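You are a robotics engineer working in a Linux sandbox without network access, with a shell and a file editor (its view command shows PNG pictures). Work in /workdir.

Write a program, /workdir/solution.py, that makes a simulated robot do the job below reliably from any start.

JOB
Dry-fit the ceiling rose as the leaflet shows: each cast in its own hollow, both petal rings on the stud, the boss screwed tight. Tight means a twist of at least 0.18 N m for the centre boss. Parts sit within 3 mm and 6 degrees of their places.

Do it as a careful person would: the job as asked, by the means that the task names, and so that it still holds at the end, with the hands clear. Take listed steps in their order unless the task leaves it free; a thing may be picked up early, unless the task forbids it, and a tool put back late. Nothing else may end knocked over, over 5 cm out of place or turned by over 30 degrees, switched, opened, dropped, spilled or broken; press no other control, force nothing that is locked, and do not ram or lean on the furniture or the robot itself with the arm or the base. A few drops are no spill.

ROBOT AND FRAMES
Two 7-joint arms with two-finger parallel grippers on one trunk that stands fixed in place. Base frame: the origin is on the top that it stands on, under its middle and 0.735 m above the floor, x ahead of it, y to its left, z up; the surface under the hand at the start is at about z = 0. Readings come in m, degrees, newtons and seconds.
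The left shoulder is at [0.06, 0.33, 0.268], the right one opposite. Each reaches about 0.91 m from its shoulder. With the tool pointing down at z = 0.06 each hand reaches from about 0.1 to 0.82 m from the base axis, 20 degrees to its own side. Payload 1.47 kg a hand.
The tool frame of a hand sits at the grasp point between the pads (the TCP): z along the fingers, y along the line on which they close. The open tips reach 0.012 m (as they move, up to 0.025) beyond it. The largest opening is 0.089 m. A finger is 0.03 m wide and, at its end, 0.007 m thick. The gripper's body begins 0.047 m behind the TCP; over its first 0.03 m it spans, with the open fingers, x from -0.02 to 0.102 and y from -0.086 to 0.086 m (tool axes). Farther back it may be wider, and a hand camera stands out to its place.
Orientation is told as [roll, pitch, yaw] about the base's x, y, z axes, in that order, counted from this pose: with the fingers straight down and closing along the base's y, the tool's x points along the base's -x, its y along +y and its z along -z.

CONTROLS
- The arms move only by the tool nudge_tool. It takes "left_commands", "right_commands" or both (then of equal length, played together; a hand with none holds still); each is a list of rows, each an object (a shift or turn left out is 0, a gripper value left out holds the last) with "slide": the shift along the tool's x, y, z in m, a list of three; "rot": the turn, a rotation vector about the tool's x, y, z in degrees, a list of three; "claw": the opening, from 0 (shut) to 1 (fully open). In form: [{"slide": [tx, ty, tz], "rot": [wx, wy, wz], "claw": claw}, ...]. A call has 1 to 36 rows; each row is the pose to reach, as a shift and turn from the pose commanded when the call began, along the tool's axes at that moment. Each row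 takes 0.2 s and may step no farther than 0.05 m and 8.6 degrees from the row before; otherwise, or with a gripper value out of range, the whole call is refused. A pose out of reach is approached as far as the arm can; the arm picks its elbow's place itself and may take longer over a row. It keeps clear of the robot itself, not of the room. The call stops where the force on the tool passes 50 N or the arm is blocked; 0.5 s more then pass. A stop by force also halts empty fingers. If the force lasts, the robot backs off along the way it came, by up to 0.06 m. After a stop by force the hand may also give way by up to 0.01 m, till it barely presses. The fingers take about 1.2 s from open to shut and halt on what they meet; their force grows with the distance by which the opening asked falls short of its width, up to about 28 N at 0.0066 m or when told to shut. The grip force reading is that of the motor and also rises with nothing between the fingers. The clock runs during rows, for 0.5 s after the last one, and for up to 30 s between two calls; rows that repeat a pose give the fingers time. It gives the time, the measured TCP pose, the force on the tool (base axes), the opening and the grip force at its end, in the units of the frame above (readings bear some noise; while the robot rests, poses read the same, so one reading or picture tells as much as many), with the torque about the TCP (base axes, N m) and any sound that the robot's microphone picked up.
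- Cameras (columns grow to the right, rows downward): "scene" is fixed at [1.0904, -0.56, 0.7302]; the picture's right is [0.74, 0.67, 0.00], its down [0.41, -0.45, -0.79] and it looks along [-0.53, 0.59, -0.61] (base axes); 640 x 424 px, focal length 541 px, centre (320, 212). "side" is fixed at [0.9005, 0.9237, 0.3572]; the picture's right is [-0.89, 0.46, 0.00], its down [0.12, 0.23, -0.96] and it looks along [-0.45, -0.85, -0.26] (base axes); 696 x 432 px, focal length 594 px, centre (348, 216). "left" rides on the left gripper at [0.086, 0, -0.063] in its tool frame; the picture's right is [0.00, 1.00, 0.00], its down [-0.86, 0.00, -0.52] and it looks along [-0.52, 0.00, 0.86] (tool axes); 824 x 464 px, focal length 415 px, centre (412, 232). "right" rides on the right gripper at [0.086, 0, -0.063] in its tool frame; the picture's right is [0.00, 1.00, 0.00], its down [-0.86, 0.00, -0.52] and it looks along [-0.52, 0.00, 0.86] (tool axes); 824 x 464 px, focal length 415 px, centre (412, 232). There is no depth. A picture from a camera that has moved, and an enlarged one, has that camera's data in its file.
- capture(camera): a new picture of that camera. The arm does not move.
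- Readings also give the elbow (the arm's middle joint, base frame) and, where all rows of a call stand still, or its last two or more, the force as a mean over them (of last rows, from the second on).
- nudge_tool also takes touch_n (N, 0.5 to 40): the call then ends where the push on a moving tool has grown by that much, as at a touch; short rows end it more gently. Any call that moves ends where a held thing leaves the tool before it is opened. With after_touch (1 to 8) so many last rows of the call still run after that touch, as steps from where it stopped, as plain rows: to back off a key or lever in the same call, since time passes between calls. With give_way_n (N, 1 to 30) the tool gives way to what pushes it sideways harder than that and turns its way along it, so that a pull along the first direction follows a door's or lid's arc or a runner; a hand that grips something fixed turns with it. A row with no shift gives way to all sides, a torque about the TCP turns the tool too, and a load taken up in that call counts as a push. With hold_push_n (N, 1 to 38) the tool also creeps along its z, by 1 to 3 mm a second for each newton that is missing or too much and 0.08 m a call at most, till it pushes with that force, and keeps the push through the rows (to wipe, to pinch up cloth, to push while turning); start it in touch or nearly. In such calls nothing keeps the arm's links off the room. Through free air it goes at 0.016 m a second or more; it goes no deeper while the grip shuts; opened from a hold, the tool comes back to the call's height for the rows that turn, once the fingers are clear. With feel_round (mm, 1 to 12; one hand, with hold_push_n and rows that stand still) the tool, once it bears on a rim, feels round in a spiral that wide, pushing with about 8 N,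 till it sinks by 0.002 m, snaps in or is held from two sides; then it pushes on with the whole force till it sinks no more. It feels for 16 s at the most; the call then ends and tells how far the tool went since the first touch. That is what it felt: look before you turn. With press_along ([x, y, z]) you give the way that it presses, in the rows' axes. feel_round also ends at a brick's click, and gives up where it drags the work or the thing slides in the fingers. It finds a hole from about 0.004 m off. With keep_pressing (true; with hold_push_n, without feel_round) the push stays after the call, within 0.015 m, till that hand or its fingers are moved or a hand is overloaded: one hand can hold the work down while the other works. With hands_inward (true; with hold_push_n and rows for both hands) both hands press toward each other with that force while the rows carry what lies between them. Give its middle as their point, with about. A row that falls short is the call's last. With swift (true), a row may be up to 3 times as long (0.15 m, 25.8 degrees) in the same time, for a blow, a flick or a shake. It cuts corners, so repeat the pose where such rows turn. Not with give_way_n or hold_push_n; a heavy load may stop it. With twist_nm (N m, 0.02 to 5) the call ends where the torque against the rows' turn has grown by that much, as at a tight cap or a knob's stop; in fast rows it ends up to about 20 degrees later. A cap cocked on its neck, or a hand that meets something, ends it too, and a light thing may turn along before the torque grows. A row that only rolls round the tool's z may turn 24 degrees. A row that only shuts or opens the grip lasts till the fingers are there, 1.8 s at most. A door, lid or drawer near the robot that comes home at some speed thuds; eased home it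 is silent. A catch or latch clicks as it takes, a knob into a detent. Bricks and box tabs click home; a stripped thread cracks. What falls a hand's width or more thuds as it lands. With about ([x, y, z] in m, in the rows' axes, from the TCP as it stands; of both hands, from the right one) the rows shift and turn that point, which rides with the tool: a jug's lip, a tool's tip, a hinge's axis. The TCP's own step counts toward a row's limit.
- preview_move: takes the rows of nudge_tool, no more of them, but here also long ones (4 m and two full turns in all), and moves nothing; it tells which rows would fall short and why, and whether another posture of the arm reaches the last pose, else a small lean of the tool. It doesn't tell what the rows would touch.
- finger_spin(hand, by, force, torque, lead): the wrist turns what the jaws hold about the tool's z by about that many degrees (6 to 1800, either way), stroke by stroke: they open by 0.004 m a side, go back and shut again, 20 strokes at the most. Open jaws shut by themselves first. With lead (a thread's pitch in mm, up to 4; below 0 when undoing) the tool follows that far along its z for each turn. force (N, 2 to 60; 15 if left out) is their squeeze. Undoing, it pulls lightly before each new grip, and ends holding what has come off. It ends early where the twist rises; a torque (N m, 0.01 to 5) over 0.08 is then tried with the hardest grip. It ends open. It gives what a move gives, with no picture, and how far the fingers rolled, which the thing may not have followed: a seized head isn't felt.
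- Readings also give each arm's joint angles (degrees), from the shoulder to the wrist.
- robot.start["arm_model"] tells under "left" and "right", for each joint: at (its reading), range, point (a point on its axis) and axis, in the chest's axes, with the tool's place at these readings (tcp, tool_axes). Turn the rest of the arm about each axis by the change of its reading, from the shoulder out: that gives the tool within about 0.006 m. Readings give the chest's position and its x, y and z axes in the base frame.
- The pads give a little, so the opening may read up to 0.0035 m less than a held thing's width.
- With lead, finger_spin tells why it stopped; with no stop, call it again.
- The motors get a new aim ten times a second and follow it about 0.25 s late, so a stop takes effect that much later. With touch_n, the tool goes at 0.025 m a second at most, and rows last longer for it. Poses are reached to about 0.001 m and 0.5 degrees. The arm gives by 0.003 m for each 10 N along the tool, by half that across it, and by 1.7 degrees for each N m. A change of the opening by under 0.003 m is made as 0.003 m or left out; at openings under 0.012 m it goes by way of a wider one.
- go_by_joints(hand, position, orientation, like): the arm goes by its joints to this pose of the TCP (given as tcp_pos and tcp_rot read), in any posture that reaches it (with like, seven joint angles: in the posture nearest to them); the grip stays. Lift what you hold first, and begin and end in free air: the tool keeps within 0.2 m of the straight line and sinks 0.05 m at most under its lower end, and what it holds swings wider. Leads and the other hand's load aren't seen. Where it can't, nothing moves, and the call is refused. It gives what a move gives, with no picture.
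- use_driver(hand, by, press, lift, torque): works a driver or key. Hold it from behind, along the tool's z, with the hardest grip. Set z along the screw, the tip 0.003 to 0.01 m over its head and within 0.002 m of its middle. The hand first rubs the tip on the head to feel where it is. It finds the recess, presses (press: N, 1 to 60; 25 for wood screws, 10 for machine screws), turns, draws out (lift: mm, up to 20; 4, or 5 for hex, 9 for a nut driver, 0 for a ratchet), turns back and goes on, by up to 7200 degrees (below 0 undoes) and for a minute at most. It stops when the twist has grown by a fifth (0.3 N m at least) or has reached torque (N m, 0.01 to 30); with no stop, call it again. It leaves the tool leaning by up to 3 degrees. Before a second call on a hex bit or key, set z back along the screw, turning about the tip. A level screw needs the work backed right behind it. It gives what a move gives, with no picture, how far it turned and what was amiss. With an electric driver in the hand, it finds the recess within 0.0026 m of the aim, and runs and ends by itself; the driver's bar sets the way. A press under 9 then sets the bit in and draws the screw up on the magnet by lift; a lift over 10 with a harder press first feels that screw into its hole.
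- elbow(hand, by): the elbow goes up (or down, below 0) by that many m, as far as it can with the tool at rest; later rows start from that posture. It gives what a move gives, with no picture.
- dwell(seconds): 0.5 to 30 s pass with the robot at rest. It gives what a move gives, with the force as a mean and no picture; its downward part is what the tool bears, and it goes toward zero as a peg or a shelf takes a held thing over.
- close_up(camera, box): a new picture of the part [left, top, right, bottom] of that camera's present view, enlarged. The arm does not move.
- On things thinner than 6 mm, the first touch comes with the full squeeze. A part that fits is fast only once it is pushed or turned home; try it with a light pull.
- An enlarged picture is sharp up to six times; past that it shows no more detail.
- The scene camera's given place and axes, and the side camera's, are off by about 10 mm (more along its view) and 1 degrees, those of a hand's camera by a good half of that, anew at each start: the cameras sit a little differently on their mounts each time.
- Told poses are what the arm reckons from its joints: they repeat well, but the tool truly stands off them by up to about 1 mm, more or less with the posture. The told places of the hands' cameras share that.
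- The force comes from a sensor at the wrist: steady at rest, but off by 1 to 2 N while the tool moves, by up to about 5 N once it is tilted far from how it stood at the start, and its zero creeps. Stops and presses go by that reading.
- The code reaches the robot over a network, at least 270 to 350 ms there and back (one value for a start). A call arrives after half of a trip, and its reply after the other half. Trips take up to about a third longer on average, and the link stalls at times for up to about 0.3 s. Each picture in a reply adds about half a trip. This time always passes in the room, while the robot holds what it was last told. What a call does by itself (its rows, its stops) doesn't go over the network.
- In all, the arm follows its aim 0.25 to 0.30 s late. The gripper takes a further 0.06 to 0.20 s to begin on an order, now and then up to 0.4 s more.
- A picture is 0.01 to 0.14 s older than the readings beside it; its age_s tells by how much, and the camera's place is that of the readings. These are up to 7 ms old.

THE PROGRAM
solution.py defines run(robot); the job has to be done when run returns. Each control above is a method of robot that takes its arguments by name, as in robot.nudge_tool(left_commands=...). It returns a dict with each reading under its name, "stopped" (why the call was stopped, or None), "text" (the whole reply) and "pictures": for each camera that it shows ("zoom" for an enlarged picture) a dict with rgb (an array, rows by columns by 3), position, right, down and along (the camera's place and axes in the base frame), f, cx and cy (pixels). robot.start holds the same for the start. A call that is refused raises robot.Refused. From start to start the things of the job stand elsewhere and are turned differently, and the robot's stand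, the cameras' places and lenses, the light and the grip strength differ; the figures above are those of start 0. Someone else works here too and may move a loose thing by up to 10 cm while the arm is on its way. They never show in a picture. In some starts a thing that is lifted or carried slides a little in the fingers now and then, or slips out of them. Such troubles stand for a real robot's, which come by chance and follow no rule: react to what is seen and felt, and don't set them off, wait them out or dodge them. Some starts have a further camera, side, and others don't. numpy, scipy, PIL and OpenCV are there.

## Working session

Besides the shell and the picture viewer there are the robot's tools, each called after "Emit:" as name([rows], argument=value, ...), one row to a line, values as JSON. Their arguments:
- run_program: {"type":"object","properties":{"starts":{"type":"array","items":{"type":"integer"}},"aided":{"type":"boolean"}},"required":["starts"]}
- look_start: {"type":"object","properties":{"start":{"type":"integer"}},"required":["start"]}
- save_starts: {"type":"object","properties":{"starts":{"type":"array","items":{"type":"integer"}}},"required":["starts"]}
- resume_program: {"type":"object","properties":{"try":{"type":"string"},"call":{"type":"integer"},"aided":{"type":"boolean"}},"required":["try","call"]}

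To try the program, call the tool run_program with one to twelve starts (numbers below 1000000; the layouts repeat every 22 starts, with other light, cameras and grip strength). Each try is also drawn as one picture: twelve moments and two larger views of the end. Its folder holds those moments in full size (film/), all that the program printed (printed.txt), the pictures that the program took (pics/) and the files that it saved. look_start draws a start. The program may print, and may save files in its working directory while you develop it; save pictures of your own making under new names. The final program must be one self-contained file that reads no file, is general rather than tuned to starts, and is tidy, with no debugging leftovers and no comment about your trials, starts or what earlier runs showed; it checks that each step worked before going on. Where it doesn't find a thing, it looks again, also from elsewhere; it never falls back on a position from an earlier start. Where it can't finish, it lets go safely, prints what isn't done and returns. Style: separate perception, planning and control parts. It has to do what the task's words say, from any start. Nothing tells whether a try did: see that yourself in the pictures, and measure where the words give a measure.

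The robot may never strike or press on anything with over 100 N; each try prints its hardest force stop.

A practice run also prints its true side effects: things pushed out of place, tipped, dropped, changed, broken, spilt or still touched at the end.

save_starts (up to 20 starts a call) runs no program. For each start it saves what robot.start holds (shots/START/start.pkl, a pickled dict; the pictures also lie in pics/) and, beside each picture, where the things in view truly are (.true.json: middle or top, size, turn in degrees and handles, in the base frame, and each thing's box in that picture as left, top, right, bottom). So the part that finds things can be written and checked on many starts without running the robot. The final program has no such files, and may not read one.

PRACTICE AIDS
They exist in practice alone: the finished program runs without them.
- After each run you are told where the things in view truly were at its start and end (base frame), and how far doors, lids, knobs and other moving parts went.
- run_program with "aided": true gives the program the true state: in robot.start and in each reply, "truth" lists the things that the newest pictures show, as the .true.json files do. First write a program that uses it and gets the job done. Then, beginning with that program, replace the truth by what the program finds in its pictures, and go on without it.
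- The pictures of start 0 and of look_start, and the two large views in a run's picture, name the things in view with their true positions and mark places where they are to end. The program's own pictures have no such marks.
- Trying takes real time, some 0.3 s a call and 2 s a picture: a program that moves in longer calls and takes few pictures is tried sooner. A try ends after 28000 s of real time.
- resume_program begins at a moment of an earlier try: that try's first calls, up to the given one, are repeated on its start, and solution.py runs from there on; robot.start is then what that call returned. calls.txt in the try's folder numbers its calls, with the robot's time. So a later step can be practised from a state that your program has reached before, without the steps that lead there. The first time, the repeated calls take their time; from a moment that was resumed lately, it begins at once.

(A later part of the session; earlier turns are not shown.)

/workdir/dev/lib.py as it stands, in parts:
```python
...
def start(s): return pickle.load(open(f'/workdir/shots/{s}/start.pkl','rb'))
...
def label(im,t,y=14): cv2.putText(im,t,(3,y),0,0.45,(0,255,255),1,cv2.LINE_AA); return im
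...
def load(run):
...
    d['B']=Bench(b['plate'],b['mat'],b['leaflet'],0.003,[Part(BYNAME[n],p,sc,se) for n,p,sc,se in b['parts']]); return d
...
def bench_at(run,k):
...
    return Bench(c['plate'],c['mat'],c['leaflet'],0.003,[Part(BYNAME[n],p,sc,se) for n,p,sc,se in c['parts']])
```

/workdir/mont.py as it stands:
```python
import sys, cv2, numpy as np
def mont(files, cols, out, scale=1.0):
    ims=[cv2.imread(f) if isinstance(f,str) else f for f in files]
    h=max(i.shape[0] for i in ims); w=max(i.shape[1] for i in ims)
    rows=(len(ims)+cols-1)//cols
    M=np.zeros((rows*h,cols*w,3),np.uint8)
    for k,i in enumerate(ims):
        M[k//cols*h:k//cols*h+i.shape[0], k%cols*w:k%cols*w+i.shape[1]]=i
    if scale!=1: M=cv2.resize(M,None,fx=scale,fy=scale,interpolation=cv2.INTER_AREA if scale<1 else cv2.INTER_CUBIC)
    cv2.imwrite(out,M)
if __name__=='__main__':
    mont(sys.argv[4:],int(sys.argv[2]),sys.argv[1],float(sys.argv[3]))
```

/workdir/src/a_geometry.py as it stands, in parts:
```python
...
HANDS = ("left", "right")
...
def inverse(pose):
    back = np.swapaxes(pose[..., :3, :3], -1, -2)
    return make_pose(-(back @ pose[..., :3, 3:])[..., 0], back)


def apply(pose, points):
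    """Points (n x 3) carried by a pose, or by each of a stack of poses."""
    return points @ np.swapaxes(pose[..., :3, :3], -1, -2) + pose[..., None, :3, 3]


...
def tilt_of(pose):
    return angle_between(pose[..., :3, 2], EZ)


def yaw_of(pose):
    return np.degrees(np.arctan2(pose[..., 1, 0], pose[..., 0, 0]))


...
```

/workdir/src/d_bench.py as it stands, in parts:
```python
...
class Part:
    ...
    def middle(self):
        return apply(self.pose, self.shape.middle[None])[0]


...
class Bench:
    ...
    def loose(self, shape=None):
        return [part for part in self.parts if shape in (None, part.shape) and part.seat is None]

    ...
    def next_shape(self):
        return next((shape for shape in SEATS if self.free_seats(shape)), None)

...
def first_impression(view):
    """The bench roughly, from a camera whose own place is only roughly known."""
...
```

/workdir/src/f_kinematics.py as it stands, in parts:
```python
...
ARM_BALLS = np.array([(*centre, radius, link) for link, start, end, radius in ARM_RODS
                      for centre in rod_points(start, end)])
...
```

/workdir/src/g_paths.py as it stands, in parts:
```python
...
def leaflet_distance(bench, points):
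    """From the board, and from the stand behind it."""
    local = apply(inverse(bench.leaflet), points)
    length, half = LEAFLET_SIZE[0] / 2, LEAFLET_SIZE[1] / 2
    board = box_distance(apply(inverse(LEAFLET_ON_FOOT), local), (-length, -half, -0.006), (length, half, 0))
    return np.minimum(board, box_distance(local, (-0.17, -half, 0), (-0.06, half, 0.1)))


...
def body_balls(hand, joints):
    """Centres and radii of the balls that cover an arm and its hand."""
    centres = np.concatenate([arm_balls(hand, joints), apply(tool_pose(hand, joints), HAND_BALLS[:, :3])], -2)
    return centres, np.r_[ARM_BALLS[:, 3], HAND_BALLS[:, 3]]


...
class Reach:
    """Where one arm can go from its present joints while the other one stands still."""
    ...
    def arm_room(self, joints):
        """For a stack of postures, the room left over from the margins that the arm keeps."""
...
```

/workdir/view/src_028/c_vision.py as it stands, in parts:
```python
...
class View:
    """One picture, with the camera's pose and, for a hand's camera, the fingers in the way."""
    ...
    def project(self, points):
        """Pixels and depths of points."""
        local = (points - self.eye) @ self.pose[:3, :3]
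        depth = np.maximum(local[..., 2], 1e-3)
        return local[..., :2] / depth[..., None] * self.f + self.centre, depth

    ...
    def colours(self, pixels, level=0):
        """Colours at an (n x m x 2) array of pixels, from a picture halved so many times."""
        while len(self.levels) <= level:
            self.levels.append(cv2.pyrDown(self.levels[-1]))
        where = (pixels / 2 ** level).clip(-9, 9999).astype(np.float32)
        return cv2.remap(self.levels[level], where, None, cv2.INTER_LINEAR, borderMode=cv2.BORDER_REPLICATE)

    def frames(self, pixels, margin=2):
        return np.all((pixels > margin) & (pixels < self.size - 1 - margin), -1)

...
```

View /workdir/runs/030_start25/film.png

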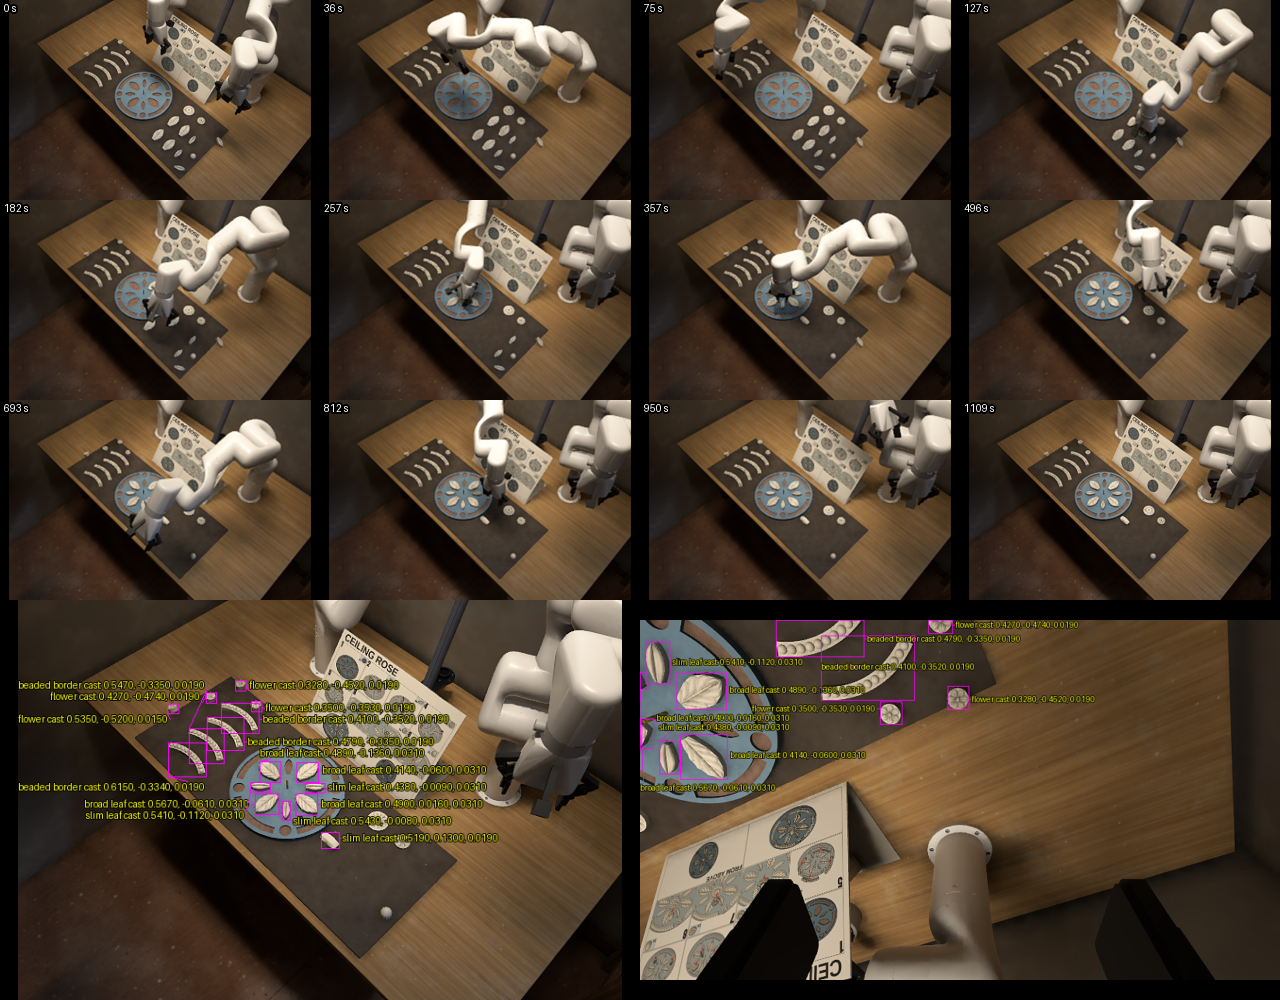

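```bash
cd /workdir; cat dev/lib.py; cat dev/ed.py; cat build.py; ./lg 030_start25 'plate fit\|HOVER\|BETWEEN\|DOWN\|HOME\|REVIEW\|TRUE' 130 | sed -n '/CHAOS drop slim/,/SEARCH slim leaf 3/p'
```

```text
import sys, glob, pickle, time, json
sys.path.insert(0,'/workdir'); sys.path.insert(0,'/workdir/dev')
for _f in sorted(glob.glob('/workdir/src/[a-z]_*.py')): exec(compile(open(_f).read(),_f,'exec'))
from mont import mont
np.set_printoptions(precision=4,suppress=True,linewidth=170)
def start(s): return pickle.load(open(f'/workdir/shots/{s}/start.pkl','rb'))
def canvas(v,g=0.7): return np.ascontiguousarray((255*(v.levels[0][...,::-1].clip(0,255)/255.)**g).astype('u1'))
def draw(im,v,shape,pose,col=None,k=1,off=(0,0),r=1):
    e=shape.edges(pose,v.eye); P=apply(pose,e.points); uv=v.project(P)[0]; ok=v.shows(P)
    for u,c,t in zip(uv[ok],e.contrast[ok],e.trust[ok]):
        cc=col or ((0,255,0) if abs(c)>.3 and t==1 else (0,255,255) if abs(c)>.3 else (255,0,255))
        cv2.circle(im,tuple(np.round(((u-off+.5)*k-.5)*16).astype(int)),int(r*16),cc,-1,cv2.LINE_AA,4)
    return im
def crop(v,shape,pose,size=300,half=None,dr=True):
    c,d=v.project(apply(pose,shape.middle[None])); c=c[0]; h=(half or shape.radius*1.25)*v.f/d[0]
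    k=size/2/h; off=c-h
    M=np.array([[k,0,(-off[0]+.5)*k-.5],[0,k,(-off[1]+.5)*k-.5]])
    im=cv2.warpAffine(canvas(v),M,(size,size),flags=cv2.INTER_CUBIC)
    return draw(im,v,shape,pose,k=k,off=off,r=0.8) if dr else im
def label(im,t,y=14): cv2.putText(im,t,(3,y),0,0.45,(0,255,255),1,cv2.LINE_AA); return im
BYNAME={s.name:s for s in SEATS}
def load(run):
    d=pickle.load(open((glob.glob(f'/workdir/runs/{run}/dump.pkl') or glob.glob(f'/workdir/runs/{run}*/dump.pkl'))[0],'rb')); b=d['bench']
    d['B']=Bench(b['plate'],b['mat'],b['leaflet'],0.003,[Part(BYNAME[n],p,sc,se) for n,p,sc,se in b['parts']]); return d
def getview(d,k):
    s=d['shots'][k]; p=dict(s['picture']); p['rgb']=cv2.imdecode(p['png'],1)
    v=View(p,d['mount'].get(s.get('cam'),np.eye(4)),s['tool'],s['opening']); v.id=k; return v
def survey_run(s): return '010_start11/' if s==11 else (f'011_start{s}/' if 1<=s<=10 else f'012_start{s}/')
def loads(s):
    d=pickle.load(open(f'/workdir/runs/{survey_run(s)}dump.pkl','rb')); b=d['bench']
    d['B']=Bench(b['plate'],b['mat'],b['leaflet'],0.003,[]); d['views']=[getview(d,k) for k in d['survey']]; return d
def truth(s):
    out={}
    for f in sorted(glob.glob(f'/workdir/shots/{s}/pics/*.true.json')):
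        for t in json.load(open(f))['things']: out[(t['name'],tuple(t['centre']))]=t
    return list(out.values())
def true_middle(p):
    return apply(p.pose,p.shape.middle[None])[0]
def compare(parts,T):
    rows=[]; used=set()
    for t in T:
        c=np.array(t['centre']); k=min(range(len(parts)),key=lambda k:np.linalg.norm(parts[k].middle-c)); p=parts[k]; e=(p.middle-c)*1000
        if np.linalg.norm(e)>15: rows.append(f"MISSING {t['name']} {c} tilt {t['tilt']}"); continue
        used.add(k); dy=0 if p.shape.is_round else (yaw_of(p.pose)-t['yaw']+180)%360-180; dt=tilt_of(p.pose)-t['tilt']
        if not t['name'].startswith(p.shape.name) or np.abs(e).max()>2.5 or abs(dy)>4 or abs(dt)>5 or p.score<.6:
            rows.append(f"{t['name']} {c} tilt {t['tilt']} -> {p.shape.name} sc {p.score:.2f} e {np.round(e,1)} dyaw {dy:.0f} dtilt {dt:.0f}")
    rows.append(' | '.join(f"{p.shape.name[:5]} {np.round(p.middle,3)} t{tilt_of(p.pose):.0f} sc {p.score:.2f}" for k,p in sorted(enumerate(parts),key=lambda x:x[1].shape.name) if k not in used))
    return rows
def loadp(s):
    d=loads(s); m,ps=pickle.load(open(f'/workdir/view/parts{s}.pkl','rb')); d['B'].mat=m; d['B'].parts=[Part(BYNAME[n],p,sc) for n,p,sc in ps]; return d
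def nearest(B,xy): return min(B.parts,key=lambda p:np.linalg.norm(p.middle[:2]-xy))
def log(*a): print('  ',*a)
def tw(a,b): return np.round(twist_between(a,b,a[:3,3])*[1e3,1e3,1e3,57.3,57.3,57.3],1)
def bench_at(run,k):
    C=pickle.load(open((glob.glob(f'/workdir/runs/{run}/checks.pkl') or glob.glob(f'/workdir/runs/{run}*/checks.pkl'))[0],'rb')); c=C[k]
    return Bench(c['plate'],c['mat'],c['leaflet'],0.003,[Part(BYNAME[n],p,sc,se) for n,p,sc,se in c['parts']])
import glob
def sub(prefix, old, new, count=1):
    f=glob.glob(f'/workdir/src/{prefix}_*.py')[0]; s=open(f).read()
    assert s.count(old)>=1, (prefix, old[:60])
    assert count!=1 or s.count(old)==1, ('ambiguous', prefix, old[:60])
    open(f,'w').write(s.replace(old,new))
def between(prefix, start, end, new):
    """Replace from start up to (not including) end."""
    f=glob.glob(f'/workdir/src/{prefix}_*.py')[0]; s=open(f).read()
    assert s.count(start)==1, (s.count(start), start)
    a=s.index(start); b=len(s) if end is None else s.index(end,a+1)
    open(f,'w').write(s[:a]+new+s[b:])
"""python build.py          -> tidy self-contained solution.py
   python build.py dev      -> self-contained snapshot with logging hooks
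   python build.py RUN K    -> the same, resuming from checkpoint K of RUN"""
import glob, re, sys, ast
src=''.join(open(f).read() for f in sorted(glob.glob('/workdir/src/[a-z]_*.py')))
if len(sys.argv)==1:
    out=[]
    for l in src.split('\n'):
        if re.match(r'\s*(if [\w.]+: )?(log|mark|checkpoint)\(',l) or 'INJECT(' in l: continue
        out.append(l)
    src=re.sub(r'\n{4,}','\n\n\n','\n'.join(out))
    assert not re.search(r'(?<![\w.])(log|mark|tw|checkpoint)\(',src)
else:
    src+='\n\n'+open('/workdir/dev/hooks.py').read()
    if len(sys.argv)>2:
        extra=sys.argv[3] if len(sys.argv)>3 else 'pass'
        src+=f'''
def _run(robot):
    job=Job(robot); restore(job,{sys.argv[1]!r},{sys.argv[2]}); {extra}
    job.assemble(); job.finish(); print(job.left_to_do())
'''
ast.parse(src); open('/workdir/solution.py','w').write(src); print(len(src.split('\n')),'lines')
[ 300] CHAOS drop slim leaf [0.5108 0.0971 0.0844] r 0.159
[ 300] HITCH the slim leaf slipped out of the fingers
[ 305] CHECK 144
[ 305] PLAN slim leaf [0.4997 0.3011 0.0192] tilt 0 sc 0.89 left tilts 0 0 seat 1 open 0.037
[ 308] SEEN [-0.0006  0.0006  0.    ] tilt 0.0 sc 0.83
[ 308] PLAN slim leaf [0.499  0.3017 0.0192] tilt 0 sc 0.83 left tilts 0 0 seat 1 open 0.037
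[ 324] CHECK 158
[ 324] PLAN slim leaf [0.6471 0.3552 0.0192] tilt 0 sc 0.85 left tilts 0 0 seat 0 open 0.037
[ 327] SEEN [-0.0001  0.0006  0.    ] tilt 0.0 sc 0.89
[ 327] PLAN slim leaf [0.6471 0.3558 0.0192] tilt 0 sc 0.89 left tilts 0 0 seat 0 open 0.037
[ 344] FELT short 0.3 lateral [-0.494 -0.148]
[ 347] CHECK 173
[ 347] PLAN slim leaf [0.4089 0.4022 0.0158] tilt 14 sc 0.83 left tilts 14 0 seat 3 open 0.037
[ 350] SEEN [-0.0004  0.0001  0.0008] tilt 15.1 sc 0.88
[ 350] PLAN slim leaf [0.4085 0.4023 0.0166] tilt 15 sc 0.88 left tilts 15 0 seat 3 open 0.037
[ 364] CHECK 187
[ 364] SEARCH slim leaf 1
[ 378] CHECK 198
[ 378] SEARCH slim leaf 2
[ 417] SURVEY 19 19 [([0.11, 0.33], 0.16), ([0.1, -0.33], 0.13), ([0.1, 0.31], 0.12)]
[ 417] CHECK 225
[ 417] SEARCH slim leaf 3
```

```bash
cd /workdir; cat src/c_vision*; cat src/f_kin* | head -70
```

```text
# ======================================================================================
# Perception: pictures, and fitting a shape to them
# ======================================================================================

FULL_OPENING = 0.0887
CAMERA_IN_TOOL = make_pose((0.086, 0, -0.063), turn(EY, -31.17) @ turn(EZ, 90))


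def fingertip(opening):
    """How far the fingertips reach beyond the TCP; they swing on links as they close."""
    open_angle = np.radians(40.15)
    angle = np.arcsin(np.sin(open_angle) - (FULL_OPENING - opening) / 0.11)
    return 0.0124 + 0.055 * (np.cos(angle) - np.cos(open_angle))


def finger_boxes(opening):
    """The fingers and their links as boxes (low and high corner) in the tool frame."""
    tip, half = fingertip(opening), opening / 2
    one = np.array([[(-0.015, half, tip - 0.010), (0.015, half + 0.007, tip)],
                    [(-0.015, half, tip - 0.042), (0.015, half + 0.013, tip - 0.010)],
                    [(-0.020, half, -0.070), (0.020, half + 0.034, tip - 0.040)]])
    other = one * (1, -1, 1)
    other[:, :, 1] = other[:, ::-1, 1]
    return np.vstack([one, other])


class View:
    """One picture, with the camera's pose and, for a hand's camera, the fingers in the way."""

    def __init__(self, picture, mount_error=np.eye(4), tool=None, opening=FULL_OPENING):
        axes = Rotation.from_matrix(np.c_[picture["right"], picture["down"], picture["along"]])
        self.told = make_pose(picture["position"], axes.as_matrix())
        self.pose = self.told @ mount_error
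        self.f, self.centre = picture["f"], np.array([picture["cx"], picture["cy"]]) - 0.5
        self.levels = [cv2.GaussianBlur(np.asarray(picture["rgb"], np.float32), (0, 0), 0.7)]
        self.size = np.array(self.levels[0].shape[1::-1])
        self.tool, self.opening = tool, opening

    @property
    def eye(self):
        return self.pose[:3, 3]

    def project(self, points):
        """Pixels and depths of points."""
        local = (points - self.eye) @ self.pose[:3, :3]
        depth = np.maximum(local[..., 2], 1e-3)
        return local[..., :2] / depth[..., None] * self.f + self.centre, depth

    def rays(self, pixels):
        flat = (np.asarray(pixels, float) - self.centre) / self.f
        return flat @ self.pose[:3, :2].T + self.pose[:3, 2]

    def on_level(self, pixels, z):
        rays = self.rays(pixels)
        return self.eye + rays * ((z - self.eye[2]) / np.minimum(rays[..., 2], -1e-3))[..., None]

    def colours(self, pixels, level=0):
        """Colours at an (n x m x 2) array of pixels, from a picture halved so many times."""
        while len(self.levels) <= level:
            self.levels.append(cv2.pyrDown(self.levels[-1]))
        where = (pixels / 2 ** level).clip(-9, 9999).astype(np.float32)
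        return cv2.remap(self.levels[level], where, None, cv2.INTER_LINEAR, borderMode=cv2.BORDER_REPLICATE)

    def frames(self, pixels, margin=2):
        return np.all((pixels > margin) & (pixels < self.size - 1 - margin), -1)

    def shows(self, points):
        """Which points lie in the picture and not behind the hand's own fingers."""
        seen = self.frames(self.project(points)[0])
        if self.tool is not None:
            seen &= ~behind_fingers(apply(inverse(self.tool), self.eye[None])[0],
                                    apply(inverse(self.tool), points), self.opening)
        return seen

    def cover(self, parts):
        """A mask of the pixels that these parts take up, with a rim to spare."""
        mask = np.zeros(self.size[::-1], np.uint8)
        for part in parts:
            pixels, depth = self.project(apply(part.pose, part.shape.skin))
            for pixel, radius in zip(pixels[depth > 0.03], 4.5 * MM * self.f / depth[depth > 0.03]):
                cv2.circle(mask, np.round(pixel).astype(int), int(radius), 1, -1)
        return mask


def behind_fingers(eye, points, opening):
    """Whether the sight lines from an eye to points (tool frame) pass through a finger."""
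    boxes = finger_boxes(opening + 2 * MM) + np.array([[-1, 0, -1], [1, 0, 1]]) * 2 * MM
    crossing = (boxes - eye) / (points - eye + 1e-9)[..., None, None, :]
    enters, leaves = crossing.min(-2).max(-1), crossing.max(-2).min(-1)
    return np.any((enters < leaves) & (enters < 1), -1)


def tinted(colours, tint):
    """One channel: by the tint's weights, or without one the whiteness."""
    return colours.min(-1) if tint is None else colours @ tint


@dataclass
class Sightings:
    """Where a picture shows a shape's edges, across their expected places."""
    points: np.ndarray
    across: np.ndarray
    offset: np.ndarray
    pixel: np.ndarray
    strength: np.ndarray
    weight: np.ndarray
    sure: np.ndarray


def sight_edges(view, shape, pose, reach, mask, trust=1.0):
    """Look for each edge point of the shape within a reach of where the pose puts it."""
    edges = shape.edges(pose, view.eye)
    points = apply(pose, edges.points)
    pixels, depth = view.project(points)
    k = np.flatnonzero(view.shows(points))
    k = k[mask[tuple(np.round(pixels[k]).astype(int).T[::-1])] == 0]
    if len(k) < 5:
        return None
    points, pixels, depth, contrast = points[k], pixels[k], depth[k], edges.contrast[k]
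    run = view.project(points + 1e-4 * edges.tangents[k] @ pose[:3, :3].T)[0] - pixels
    length = np.linalg.norm(run, axis=1) * depth / view.f / 1e-4
    left = unit(run[:, ::-1] * (1, -1))

    span = np.maximum(reach * view.f / depth, 1.5)
    level = int(np.clip(np.ceil(np.log2(np.median(span) / 6)), 0, 4))
    stride = 2 ** level / 2
    count = int(np.ceil(np.median(span) / stride)) + 3
    steps = np.arange(-count, count + 1) * stride
    colours = view.colours(pixels[:, None] + steps[:, None] * left[:, None], level)
    values = tinted(colours, shape.tint)
    sure = np.abs(contrast) > 0.3
    rise = np.where(sure[:, None], (values[:, 4:] - values[:, :-4]) * np.sign(contrast)[:, None],
                    np.linalg.norm(colours[:, 4:] - colours[:, :-4], axis=-1))
    rise /= np.maximum(values[:, 4:], values[:, :-4]).clip(0) + 15
    steps = steps[2:-2]
    peaks = (rise[:, 1:-1] >= rise[:, :-2]) & (rise[:, 1:-1] > rise[:, 2:])
    merit = peaks * rise[:, 1:-1].clip(0) * np.exp(-0.5 * (steps[1:-1] / span[:, None]) ** 2)
    best, rows = merit.argmax(1) + 1, np.arange(len(k))
    before, peak, after = (rise[rows, best + shift] for shift in (-1, 0, 1))
    offset = steps[best] + stride * (0.5 * (before - after) / np.minimum(before - 2 * peak + after, -1e-6)).clip(-1, 1)
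    strength = np.where(merit.max(1) > 0, (peak / 0.22).clip(0, 1), 0)

    flat = (pixels - view.centre) / view.f
    across = np.c_[left, -np.sum(left * flat, 1)] @ view.pose[:3, :3].T
    weight = trust * edges.trust[k] * length * np.where(sure, 1, 0.3)
    return Sightings(points, across, offset * depth / view.f, depth / view.f, strength, weight, sure)


@dataclass
class Fit:
    pose: np.ndarray
    score: float = 0.0
    count: float = 0.0
    information: np.ndarray = None


def twist_between(start, end, pivot):
    """The shift of the pivot and the turn (radians) that lead from one pose to the other."""
    motion = end @ inverse(start)
    return np.r_[apply(motion, pivot[None])[0] - pivot, rotation_vector(motion[:3, :3])]


def fit_shape(shape, pose, views, reach, slack, axes=np.eye(3), in_front=(), riders=()):
    """Move a shape till its edges lie on the pictures' edges. They are sought within the reach
    at first, then ever closer. Slack tells by how many millimetres and degrees the given pose
    may be off along and about the axes. Riders are parts that sit on the shape with a little play.
    The score is the share of the edges that were found."""
    start = pose
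    sigma = np.r_[np.array(slack[:3]) * MM, np.radians(slack[3:])]
    stiffness = np.kron(np.eye(2), axes.T) / sigma[:, None]
    prior = stiffness.T @ stiffness
    hidden = [view.cover(in_front) for view in views]
    pieces = [(view, shape, np.eye(4), mask | view.cover(riders), 1) for view, mask in zip(views, hidden)]
    pieces += [(view, rider.shape, inverse(pose) @ rider.pose, mask, 0.12) for view, mask in zip(views, hidden)
               for rider in riders if view.shows(rider.middle[None])[0]]
    finest = (0.7 if len(views) == 1 else 1.2) * MM
    reaches = [*np.geomspace(reach, finest, 2 + int(2 * np.log2(reach / finest))), finest]
    for reach in reaches:
        found = [sight_edges(view, piece, pose @ place, reach, mask, trust) for view, piece, place, mask, trust in pieces]
        found = [vars(sightings).values() for sightings in found if sightings is not None]
        if not found:
            return Fit(pose)
        seen = Sightings(*map(np.concatenate, zip(*found)))
        pivot = apply(pose, shape.middle[None])[0]
        slope = np.c_[seen.across, np.cross(seen.points - pivot, seen.across)]
        noise = np.hypot(0.5 * seen.pixel, 0.35 * reach)
        drift = twist_between(start, pose, pivot)
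        miss = seen.offset
        for width in (3, 1.5, 1, 1):
            weight = seen.weight * seen.strength ** 2 / (noise ** 2 + (miss / width) ** 2) / 2
            weight /= 1 + (miss / noise / width / 2) ** 2
            information = slope.T @ (slope * weight[:, None])
            twist = np.linalg.solve(information + prior, slope.T @ (weight * seen.offset) - prior @ drift)
            miss = seen.offset - slope @ twist
        pose = twisted(pose, twist, pivot)
    met = seen.strength * np.exp(-0.5 * (miss / np.hypot(0.7 * seen.pixel, 0.5 * finest)) ** 2)
    share = seen.weight * np.where(seen.sure, 1, 0.3)
    return Fit(pose, share @ met / (share.sum() + 1), seen.weight @ met, information)


# ======================================================================================
# Planning: the arms' geometry
# ======================================================================================

SIDE = {"left": -1, "right": 1}
LINK_OFFSETS = np.array([[0, 0, 0], [0, 0, 0], [0, 0, 0.293], [0.0525, 0, 0], [-0.0775, 0, 0.3426],
                         [0, 0, 0], [-0.076, 0, 0.0969], [0, 0, 0.1498]])
JOINT_LOW = np.array([-170, -36, -170, 31, -170, -90, -168])  # leaning far back, the elbow might meet a wall
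JOINT_HIGH = np.array([170, 112, 170, 176, 170, 172, 168])
TOOL_DOWN = np.diag([-1.0, 1, -1])

# Rods (link, one end, the other end, radius) that cover the right arm; the left mirrors it.
ARM_RODS = [
    (0, (0, -0.004, 0), (0, 0.03, 0), 0.058),
    (1, (0.018, 0.08, -0.015), (0.012, 0.08, 0.118), 0.045),
    (1, (-0.018, 0.08, -0.015), (-0.012, 0.08, 0.118), 0.045),
    (1, (0, 0.035, 0.11), (0, 0, 0.11), 0.047),
    (1, (0, 0, 0.15), (0, 0, 0.19), 0.047),
    (2, (0, 0.01, -0.07), (0.015, 0.025, -0.02), 0.048),
    (2, (0.0525, 0.022, 0), (0.0525, -0.02, 0), 0.050),
    (3, (0, -0.066, 0), (-0.0775, -0.066, 0.09), 0.048),
    (3, (-0.0775, 0, 0.09), (-0.0775, 0, 0.20), 0.048),
    (4, (0, -0.03, -0.11), (0, -0.06, -0.07), 0.042),
    (4, (0, -0.06, -0.04), (0, -0.06, 0), 0.046),
    (5, (0, 0, 0), (-0.076, 0, 0), 0.050),
    (5, (-0.076, 0, 0.04), (-0.076, 0, 0.10), 0.048),
]


def rod_points(start, end, spacing=0.04):
    return np.linspace(start, end, 2 + int(np.linalg.norm(np.subtract(end, start)) / spacing))


ARM_BALLS = np.array([(*centre, radius, link) for link, start, end, radius in ARM_RODS
                      for centre in rod_points(start, end)])


def shoulder(hand):
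    return np.array([0.06, -0.33 * SIDE[hand], 0.268])


def arm_frames(hand, joints):
    """The tool's pose, and the origin, axes and joint axis of each link, for stacks of joints."""
    origin = np.broadcast_to(shoulder(hand), joints.shape[:-1] + (3,))
    rotation = np.broadcast_to(np.eye(3), joints.shape[:-1] + (3, 3))
    origins, rotations, axes = [], [], []
    for k in range(7):
        axis = EY if k % 2 else EZ * SIDE[hand]
        origin = origin + rotation @ LINK_OFFSETS[k]
        rotation = rotation @ turn(axis, joints[..., k])
        origins.append(origin)
        rotations.append(rotation)
        axes.append(rotation @ axis)
    tool = make_pose(origin + rotation @ LINK_OFFSETS[7], rotation @ np.diag([-1.0, -1, 1]))
    return tool, np.stack(origins, -2), np.stack(rotations, -3), np.stack(axes, -2)


def tool_pose(hand, joints):
    return arm_frames(hand, joints)[0]


def arm_balls(hand, joints):
    """Centres of the balls that cover the arm."""
    _, origins, rotations, _ = arm_frames(hand, joints)
    link, centres = ARM_BALLS[:, 4].astype(int), ARM_BALLS[:, :3] * (1, SIDE[hand], 1)
    return origins[..., link, :] + (rotations[..., link, :, :] @ centres[..., None])[..., 0]
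```

```bash
cd /workdir; cat > dev/t50.py <<'E'
exec(open('/workdir/dev/lib.py').read())
def log(*a): pass
for run,k,xy in (('030_start25',187,(.519,.13)),('030_start26',None,(.663,-.056)),('030_start31',None,(.478,.012)),('030_start23',None,(.5,0)),):
    d=load(run); C=pickle.load(open(f'/workdir/runs/{run}/checks.pkl','rb'))
    L=open(f'/workdir/runs/{run}/log.txt').read().split('\n')
    # checkpoint before the last 'SEARCH .. 1'
    i=max(i for i,l in enumerate(L) if 'SEARCH' in l and l.endswith(' 1')); ks=[int(l.split()[-1]) for l in L[:i] if 'CHECK' in l]; k=ks[-1]
    print(run,k,'plate',C[k]['plate'][:2,3],yaw_of(C[k]['plate']))
    for kk in [q for q in C if q>=k][:4]:
        B=bench_at(run,kk); print(' ',kk,[(p.shape.name,p.middle.round(3).tolist(),round(float(tilt_of(p.pose))),round(float(yaw_of(p.pose))),round(float(p.score),2)) for p in B.loose(B.next_shape())])
    T=[s['truth'] for s in d['shots'] if s.get('truth')]
    best=[t for TT in T[::-1] for t in TT if np.linalg.norm(np.array(t['centre'][:2])-xy)<.02 or (run.endswith('23') and 'boss' in t['name'])][:1]; print('  true',best)
E
python dev/t50.py
```

```text
030_start25 187 plate [ 0.4893 -0.0603] 0.029677145624743984
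  187 [('slim leaf', [0.518, 0.128, 0.019], 90, 89, 0.59)]
  198 [('slim leaf', [0.518, 0.129, 0.019], 87, 89, 0.57)]
  225 [('slim leaf', [0.518, 0.128, 0.019], 90, 89, 0.61)]
  236 [('slim leaf', [0.518, 0.129, 0.019], 90, 89, 0.66), ('slim leaf', [0.327, 0.059, 0.02], 136, -87, 0.46)]
  true [{'name': 'slim leaf cast', 'centre': [0.519, 0.13, 0.019], 'size': [0.052, 0.021, 0.021], 'yaw': 89.0, 'tilt': 90, 'foot_top_z': [0.007, 0.032]}]
030_start26 105 plate [ 0.4902 -0.1603] 0.008137650720221488
  105 [('broad leaf', [0.663, -0.056, 0.019], 178, 109, 0.8)]
  115 [('broad leaf', [0.664, -0.056, 0.019], 179, 109, 0.78)]
  142 [('broad leaf', [0.664, -0.056, 0.019], 179, 109, 0.72)]
  156 [('broad leaf', [0.664, -0.056, 0.019], 179, 110, 0.79)]
  true [{'name': 'broad leaf cast', 'centre': [0.663, -0.056, 0.02], 'size': [0.074, 0.042, 0.021], 'yaw': 109.0, 'tilt': 180, 'foot_top_z': [0.009, 0.03]}]
030_start31 177 plate [ 0.4893 -0.1614] -0.11022859469843616
  177 [('slim leaf', [0.477, 0.01, 0.021], 8, 149, 0.79)]
  191 [('slim leaf', [0.477, 0.01, 0.021], 11, 148, 0.74), ('slim leaf', [0.313, -0.026, 0.015], 37, 79, 0.42)]
  217 [('slim leaf', [0.478, 0.011, 0.019], 0, 150, 0.78)]
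  232 [('slim leaf', [0.477, 0.011, 0.021], 10, 148, 0.7)]
  true [{'name': 'slim leaf cast', 'centre': [0.478, 0.012, 0.019], 'size': [0.052, 0.021, 0.021], 'yaw': 149.0, 'tilt': 0, 'foot_top_z': [0.009, 0.03]}]
030_start23 667 plate [ 0.491  -0.0604] -0.0636816860064687
  667 []
  673 []
  708 []
  714 []
  true [{'name': 'broad leaf cast', 'centre': [0.49, 0.016, 0.031], 'size': [0.074, 0.042, 0.021], 'yaw': 90.0, 'tilt': 0, 'foot_top_z': [0.021, 0.042]}]
```

```bash
cd /workdir; sed -n '845,880p' runs/030_start29/log.txt | cut -c1-260; cat runs/030_start29/printed.txt | tail -5; grep -h 'leant\|leaned' runs/0[23]*/log.txt | cut -c1-200 | head
```

```text
[ 778] PLAN beaded border [0.5901 0.1795 0.0193] tilt 178 sc 0.65 left tilts 29 60 seat None open 0.035
[ 779]    #466 nudge l 3.9s [14, 26, 0, 90, 0, 64, 14] [0.6365, 0.181, 0.1782] op 0.035 0.0 F [-0.2, -0.3, -0.1] {'left_commands': (1, 0, np.float64(0.39346110484780156))} 
[ 780]    #467 go_by l 2.1s [2, 27, 0, 105, 36, 56, 69] [0.6036, 0.2152, 0.1037] op 0.035 0.0 F [-0.2, -0.3, 0.1] dq [-0.  0.  0.] err [ 0.3  0.4 -0.1] 
[ 781]    #468 view 145 left
[ 781] SEEN [0.0001 0.0023 0.0002] tilt 178.8 sc 0.92
[ 781] PLAN beaded border [0.5902 0.1818 0.0195] tilt 179 sc 0.92 left tilts 29 60 seat None open 0.035
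[ 783]    #469 nudge l 5.4s [4, 31, 3, 110, 42, 43, 64] [0.5989, 0.1821, 0.0432] op 0.035 0.1 F [-0.1, 0.0, 0.1] {'left_commands': (5, [0.0015, -0.0013, 0.0683], None), 'touch_n': 5} 
[ 784]    #470 view 146 left
[ 784]       TRUE in tool beaded border cast [  9.6 -10.2  22.2] yaw -88.4 tilt 180
[ 784] BETWEEN [-0.4 -0.1  0.5 -1.2 -0.1  1.7] sc 0.71 arrival [-0.0001 -0.0006 -0.0004]
[ 786]    #471 nudge l 2.4s [4, 31, 3, 110, 42, 43, 64] [0.5987, 0.1825, 0.0433] op 0.0182 28.3 F [-0.2, -0.3, 0.4] {'left_commands': (2, 0, 0)} 
[ 788]    #472 nudge l 2.3s [5, 27, 2, 110, 40, 47, 66] [0.5987, 0.183, 0.0782] op 0.0182 28.0 F [-0.3, 0.1, -0.4] {'left_commands': (2, [-0.0171, 0.0005, -0.0306], None), 'touch_n': 15} 
[ 790]    #473 go_by l 2.1s [21, 35, 0, 88, -2, 79, 100] [0.5465, 0.1516, 0.0997] op 0.0182 27.9 F [0.0, -0.1, -0.5] dq [ 1. -0. -1.] err [-0.2 -0.  -0.2] 
[ 791]    #474 go_by l 1.9s [36, 53, 1, 68, -46, 100, 136] [0.5973, 0.1665, 0.1212] op 0.0182 27.7 F [0.1, -0.5, -0.9] dq [-0.  0.  1.] err [-0.1  0.1 -0.5] 
[ 792]    #475 nudge l 1.8s [35, 55, 0, 68, -46, 99, 137] [0.5971, 0.1666, 0.0989] op 0.0182 27.7 F [0.3, -0.6, -0.7] {'left_commands': (2, [-0.0199, 0.0, 0.0118], None), 'touch_n': 4} 
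[ 795]    #476 nudge l 3.4s [36, 56, 0, 68, -45, 98, 137] [0.5978, 0.1664, 0.089] op 0.0182 28.2 F [0.2, -0.3, 0.3] {'left_commands': (12, [-0.0104, -0.0, 0.006], None), 'touch_n': 4} stopped in row 12 (left hand): the force on the tool changed by as much as w
[ 796]    #477 nudge l 1.2s [36, 56, 0, 68, -45, 98, 137] [0.5977, 0.1664, 0.0889] op 0.0274 0.1 F [0.1, -0.2, -0.4] {'left_commands': (1, 0, np.float64(0.3032694475760992))} 
[ 798]    #478 nudge l 1.8s [41, 64, 0, 48, -44, 110, 132] [0.5966, 0.1062, 0.124] op 0.0274 0.0 F [0.1, -0.4, -0.5] {'left_commands': (4, [0.0, 0.0, -0.07], None)} 
[ 798]       TEXT left joints allow a turn about the tool's z of: [310.0, -50.0] | the left upper arm leant on something, up to 5 N | heard: crash
[ 799]    #479 nudge l 2.0s [41, 64, 0, 48, -44, 110, 132] [0.5968, 0.106, 0.1236] op 0.0889 0.0 F [0.3, -0.5, -0.7] {'left_commands': (1, 0, 1.0)} 
[ 800]    #480 go_by l 1.8s [25, 55, 3, 32, -21, 119, 141] [0.6093, 0.1549, 0.2456] op 0.0889 0.0 F [-0.1, -0.2, -0.6] dq [-1.  1.  3.] err [ 0.5  0.1 -1.3] 
[ 801]    #481 view 147 left
[ 803]    #482 go_by l 3.7s [11, 22, 1, 85, 0, 73, 32] [0.6334, 0.2063, 0.2447] op 0.0889 0.1 F [-0.2, -0.3, 0.0] dq [-1.  0.  1.] err [-0.1 -0.5 -0.2] 
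[ 804]    #483 view 148 left
[ 804] CHECK 483
[ 804] SEARCH beaded border 3
[ 805]    #484 go_by l 3.4s [50, 28, 2, 98, 28, 29, -50] [0.4613, -0.2233, 0.1801] op 0.0889 0.0 F [-0.4, -0.1, 0.4] dq [-2. -0.  2.] err [-0.5 -0.5 -0.5] 
[ 806]    #485 view 149 left
[ 807]    #486 go_by l 3.5s [57, 49, 1, 53, -1, 78, -142] [0.4236, -0.2465, 0.1777] op 0.0889 0.1 F [0.0, -0.2, 0.2] dq [-1. -0.  1.] err [-0.2  0.2 -0.9] 
[ 808]    #487 view 150 left
[ 814]    #488 go_by l 3.2s [35, 40, 3, 53, 11, 104, -141] [0.4888, -0.0599, 0.2712] op 0.0889 0.2 F [0.0, 0.1, -0.1] dq [-1. -1.  3.] err [-0.1 -0.6  0.2] 
[ 815]    #489 view 151 left
[ 816]    #490 go_by l 3.8s [47, 39, 0, 57, 0, 83, -33] [0.5058, -0.1466, 0.2543] op 0.0889 0.1 F [-0.3, -0.1, 0.1] dq [-0. -0.  0.] err [-0.2  0.7  0.1] 
[ 817]    #491 view 152 left
[ 818]    #492 go_by l 3.4s [35, 32, 0, 69, 0, 79, 55] [0.574, -0.0287, 0.2543] op 0.0889 0.0 F [-0.1, -0.1, 0.0] dq [ 0.  0. -0.] err [-0.4  0.1  0.1] 
[ 819]    #493 view 153 left
Hitch: the beaded border slipped out of the fingers
Hitch: the beaded border slipped out of the fingers
Hitch: the beaded border slipped out of the fingers
Hitch: the beaded border would not go home
Not done: 2 x beaded border not in place; 1 x large petal ring not in place; 1 x small petal ring not in place; 1 x boss not in place; the boss is not tight
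[ 798]       TEXT left joints allow a turn about the tool's z of: [310.0, -50.0] | the left upper arm leant on something, up to 5 N | heard: crash
```

```bash
cd /workdir; cat > dev/t51.py <<'E'
exec(open('/workdir/dev/lib.py').read())
def log(*a): pass
ims=[]
for s in (0,1,3,6,11,17,20,21):
    S=start(s); v=View(S['pictures']['scene']); B=first_impression(v)
    xs=np.linspace(1.2,-0.5,340); ys=np.linspace(1.2,-1.2,480)
    P=np.stack([*np.meshgrid(xs,ys,indexing='ij'),np.zeros((340,480))],-1); uv=v.project(P)[0]
    im=v.colours(uv)*v.frames(uv)[...,None]; im=np.ascontiguousarray((255*(im[...,::-1]/255)**.55).astype('u1'))
    for y in (-.8,0,.8): cv2.line(im,(int((1.2-y)*200),0),(int((1.2-y)*200),340),(0,255,0),1)
    for x in (0,.8): cv2.line(im,(0,int((1.2-x)*200)),(480,int((1.2-x)*200)),(0,255,0),1)
    ims.append(label(im,str(s)))
cv2.imwrite('view/t51.png',np.vstack([np.hstack(ims[k:k+3]+[0*ims[0]]*(3-len(ims[k:k+3]))) for k in (0,3,6)]))
E
python dev/t51.py
```

```text
(no output)
```

View /workdir/view/t51.png

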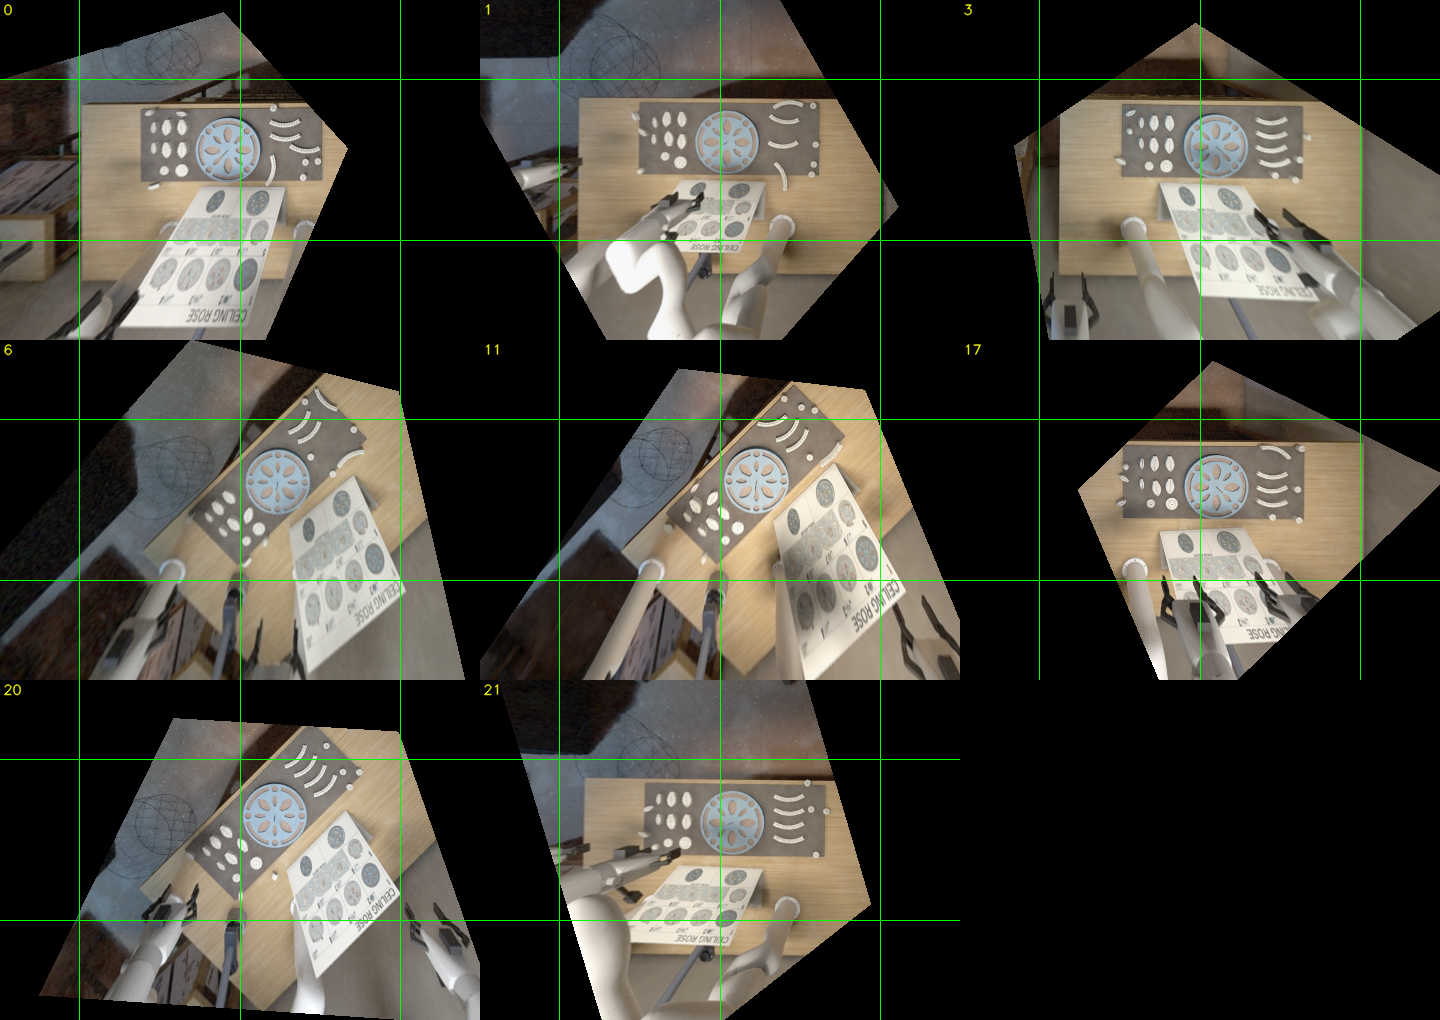

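```bash
cd /workdir; for f in runs/0[12][0-9]_*/log.txt runs/030*/log.txt; do python - $f <<'E'
import sys,re
L=open(sys.argv[1]).read().split('\n')
for i,l in enumerate(L):
    if 'HITCH' in l and 'slipped' in l and not any('CHAOS' in x for x in L[i-2:i]):
        print(sys.argv[1]); 
        for x in [x for x in L[i-7:i+1] if 'TRUE' not in x and 'BETWEEN' not in x and 'view' not in x][-5:]: print('   ',re.sub(r'\[-?\d+, [^\]]*\]','',x,1)[:125])
E
done 2>/dev/null | head -60
cat > dev/t52.py <<'E'
exec(open('/workdir/dev/lib.py').read())
import re
for f in sorted(glob.glob('runs/02[5-9]_*/log.txt')+glob.glob('runs/030_start25/log.txt')):
    try: d=load(f.split('/')[1])
    except Exception: continue
    B=d['B']; out={}
    for h in HANDS:
        J=np.array([eval(m) for m in re.findall(r'(?:go_by|nudge) %s [\d.]+s (\[[^\]]*\])'%h[0],open(f).read())],float)
        c,r=body_balls(h,J); loc=apply(inverse(B.mat),c)
        out[h]=np.round([(loc[...,0]-r).min(),(loc[...,1]-r).min(),(loc[...,1]+r).max(),(loc[...,0]+r).max()],2)
    print(f.split('/')[1],round(float(yaw_of(B.mat))),out['left'],out['right'])
B=load('030_start29')['B']; R=Reach(B,'left',np.array([41,64,0,48,-44,110,132.]),np.array([0,0,0,90,0,90,0.]))
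print(R.arm_room(np.array([[41,64,0,48,-44,110,132.],[36,56,0,68,-45,98,137]])))
c,r=body_balls('left',R.joints); g=leaflet_distance(B,c)-r; print(g.min(),ARM_BALLS[g.argmin()])
E
python dev/t52.py
```

```text
runs/026_start5/log.txt
    [ 234]    #99 nudge l 4.4s  [0.4889, 0.1655, 0.0396] op 0.0577 0.2 F [-0.5, 0.5, -0.3] {'left_commands': (5, [0.0002, 0.0006,
    [ 236]    #101 nudge l 2.4s  [0.4891, 0.1655, 0.0402] op 0.042 25.0 F [-0.4, 0.2, 0.4] {'left_commands': (2, 0, 0)} 
    [ 237]    #102 nudge l 1.3s  [0.4886, 0.1655, 0.0751] op 0.042 25.0 F [-0.6, 0.0, -0.3] {'left_commands': (2, [0.0, 0.0, -0.0
    [ 239]    #103 go_by l 2.6s  [0.5415, 0.0743, 0.0846] op 0.0168 1.4 F [-1.0, -0.4, -0.3] dq [-10. -17.   1.] err [-27.  133.8
    [ 239] HITCH the broad leaf slipped out of the fingers
runs/026_start5/log.txt
    [ 702]    #418 nudge l 5.4s  [0.5184, 0.1606, 0.0415] op 0.0351 0.0 F [0.0, -0.2, 0.8] {'left_commands': (5, [0.001, 0.0008, 
    [ 704]    #420 nudge l 2.4s  [0.5184, 0.1608, 0.0414] op 0.0191 26.0 F [-0.1, -0.1, 1.1] {'left_commands': (2, 0, 0)} 
    [ 705]    #421 nudge l 1.5s  [0.5181, 0.1612, 0.0766] op 0.0 14.6 F [-0.1, -0.1, 0.7] {'left_commands': (2, [0.0, 0.0, -0.035
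    [ 706]    #422 go_by l 1.5s  [0.4497, 0.0583, 0.1178] op 0.0 19.2 F [0.0, 0.2, 0.7] dq [-1. -0.  1.] err [-0.4  0.3  0.4] 
    [ 706] HITCH the beaded border slipped out of the fingers
runs/029_start19/log.txt
    [ 498]    #323 nudge l 4.8s  [0.3912, -0.2513, 0.041] op 0.0349 0.1 F [0.1, -0.4, -0.2] {'left_commands': (5, [0.0035, -0.000
    [ 501]    #325 nudge l 2.6s  [0.3912, -0.2513, 0.0414] op 0.0195 22.4 F [0.1, -0.5, -0.2] {'left_commands': (2, 0, 0)} 
    [ 503]    #326 nudge l 2.3s  [0.392, -0.2506, 0.0762] op 0.0195 23.1 F [0.1, -0.7, -0.3] {'left_commands': (2, [0.0, 0.0, -0.
    [ 504]    #327 go_by l 1.8s  [0.4521, -0.1879, 0.0887] op 0.0 18.8 F [0.0, -0.3, 0.5] dq [-2.  0.  3.] err [-0.7  0.   0.3] s
    [ 504] HITCH the beaded border slipped out of the fingers
runs/030_start32/log.txt
    [ 191]    #48 nudge l 5.0s  [0.487, 0.2401, 0.0399] op 0.058 0.1 F [0.0, 0.1, -0.2] {'left_commands': (5, [-0.0004, -0.0007, 
    [ 194]    #50 nudge l 2.4s  [0.487, 0.2402, 0.0402] op 0.042 27.5 F [0.0, 0.2, 0.1] {'left_commands': (2, 0, 0)} 
    [ 196]    #51 nudge l 2.4s  [0.487, 0.2397, 0.0752] op 0.0416 26.6 F [0.2, 0.0, -0.5] {'left_commands': (2, [0.0, 0.0, -0.035
    [ 198]    #52 go_by l 2.1s  [0.4988, 0.0778, 0.0846] op 0.0148 1.3 F [-2.0, -4.2, -0.3] dq [-8. -4.  2.] err [ 9.7 60.4 -2.4]
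    [ 198] HITCH the broad leaf slipped out of the fingersTraceback (most recent call last):
  File "/workdir/dev/t52.py", line 9, in <module>
    c,r=body_balls(h,J); loc=apply(inverse(B.mat),c)
        ~~~~~~~~~~^^^^^
  File "/workdir/src/g_paths.py", line 46, in body_balls
    centres = np.concatenate([arm_balls(hand, joints), apply(tool_pose(hand, joints), HAND_BALLS[:, :3])], -2)
                              ~~~~~~~~~^^^^^^^^^^^^^^
  File "/workdir/src/f_kinematics.py", line 66, in arm_balls
    _, origins, rotations, _ = arm_frames(hand, joints)
                               ~~~~~~~~~~^^^^^^^^^^^^^^
  File "/workdir/src/f_kinematics.py", line 52, in arm_frames
    rotation = rotation @ turn(axis, joints[..., k])
                                     ~~~~~~^^^^^^^^
IndexError: index 0 is out of bounds for axis 0 with size 0
```

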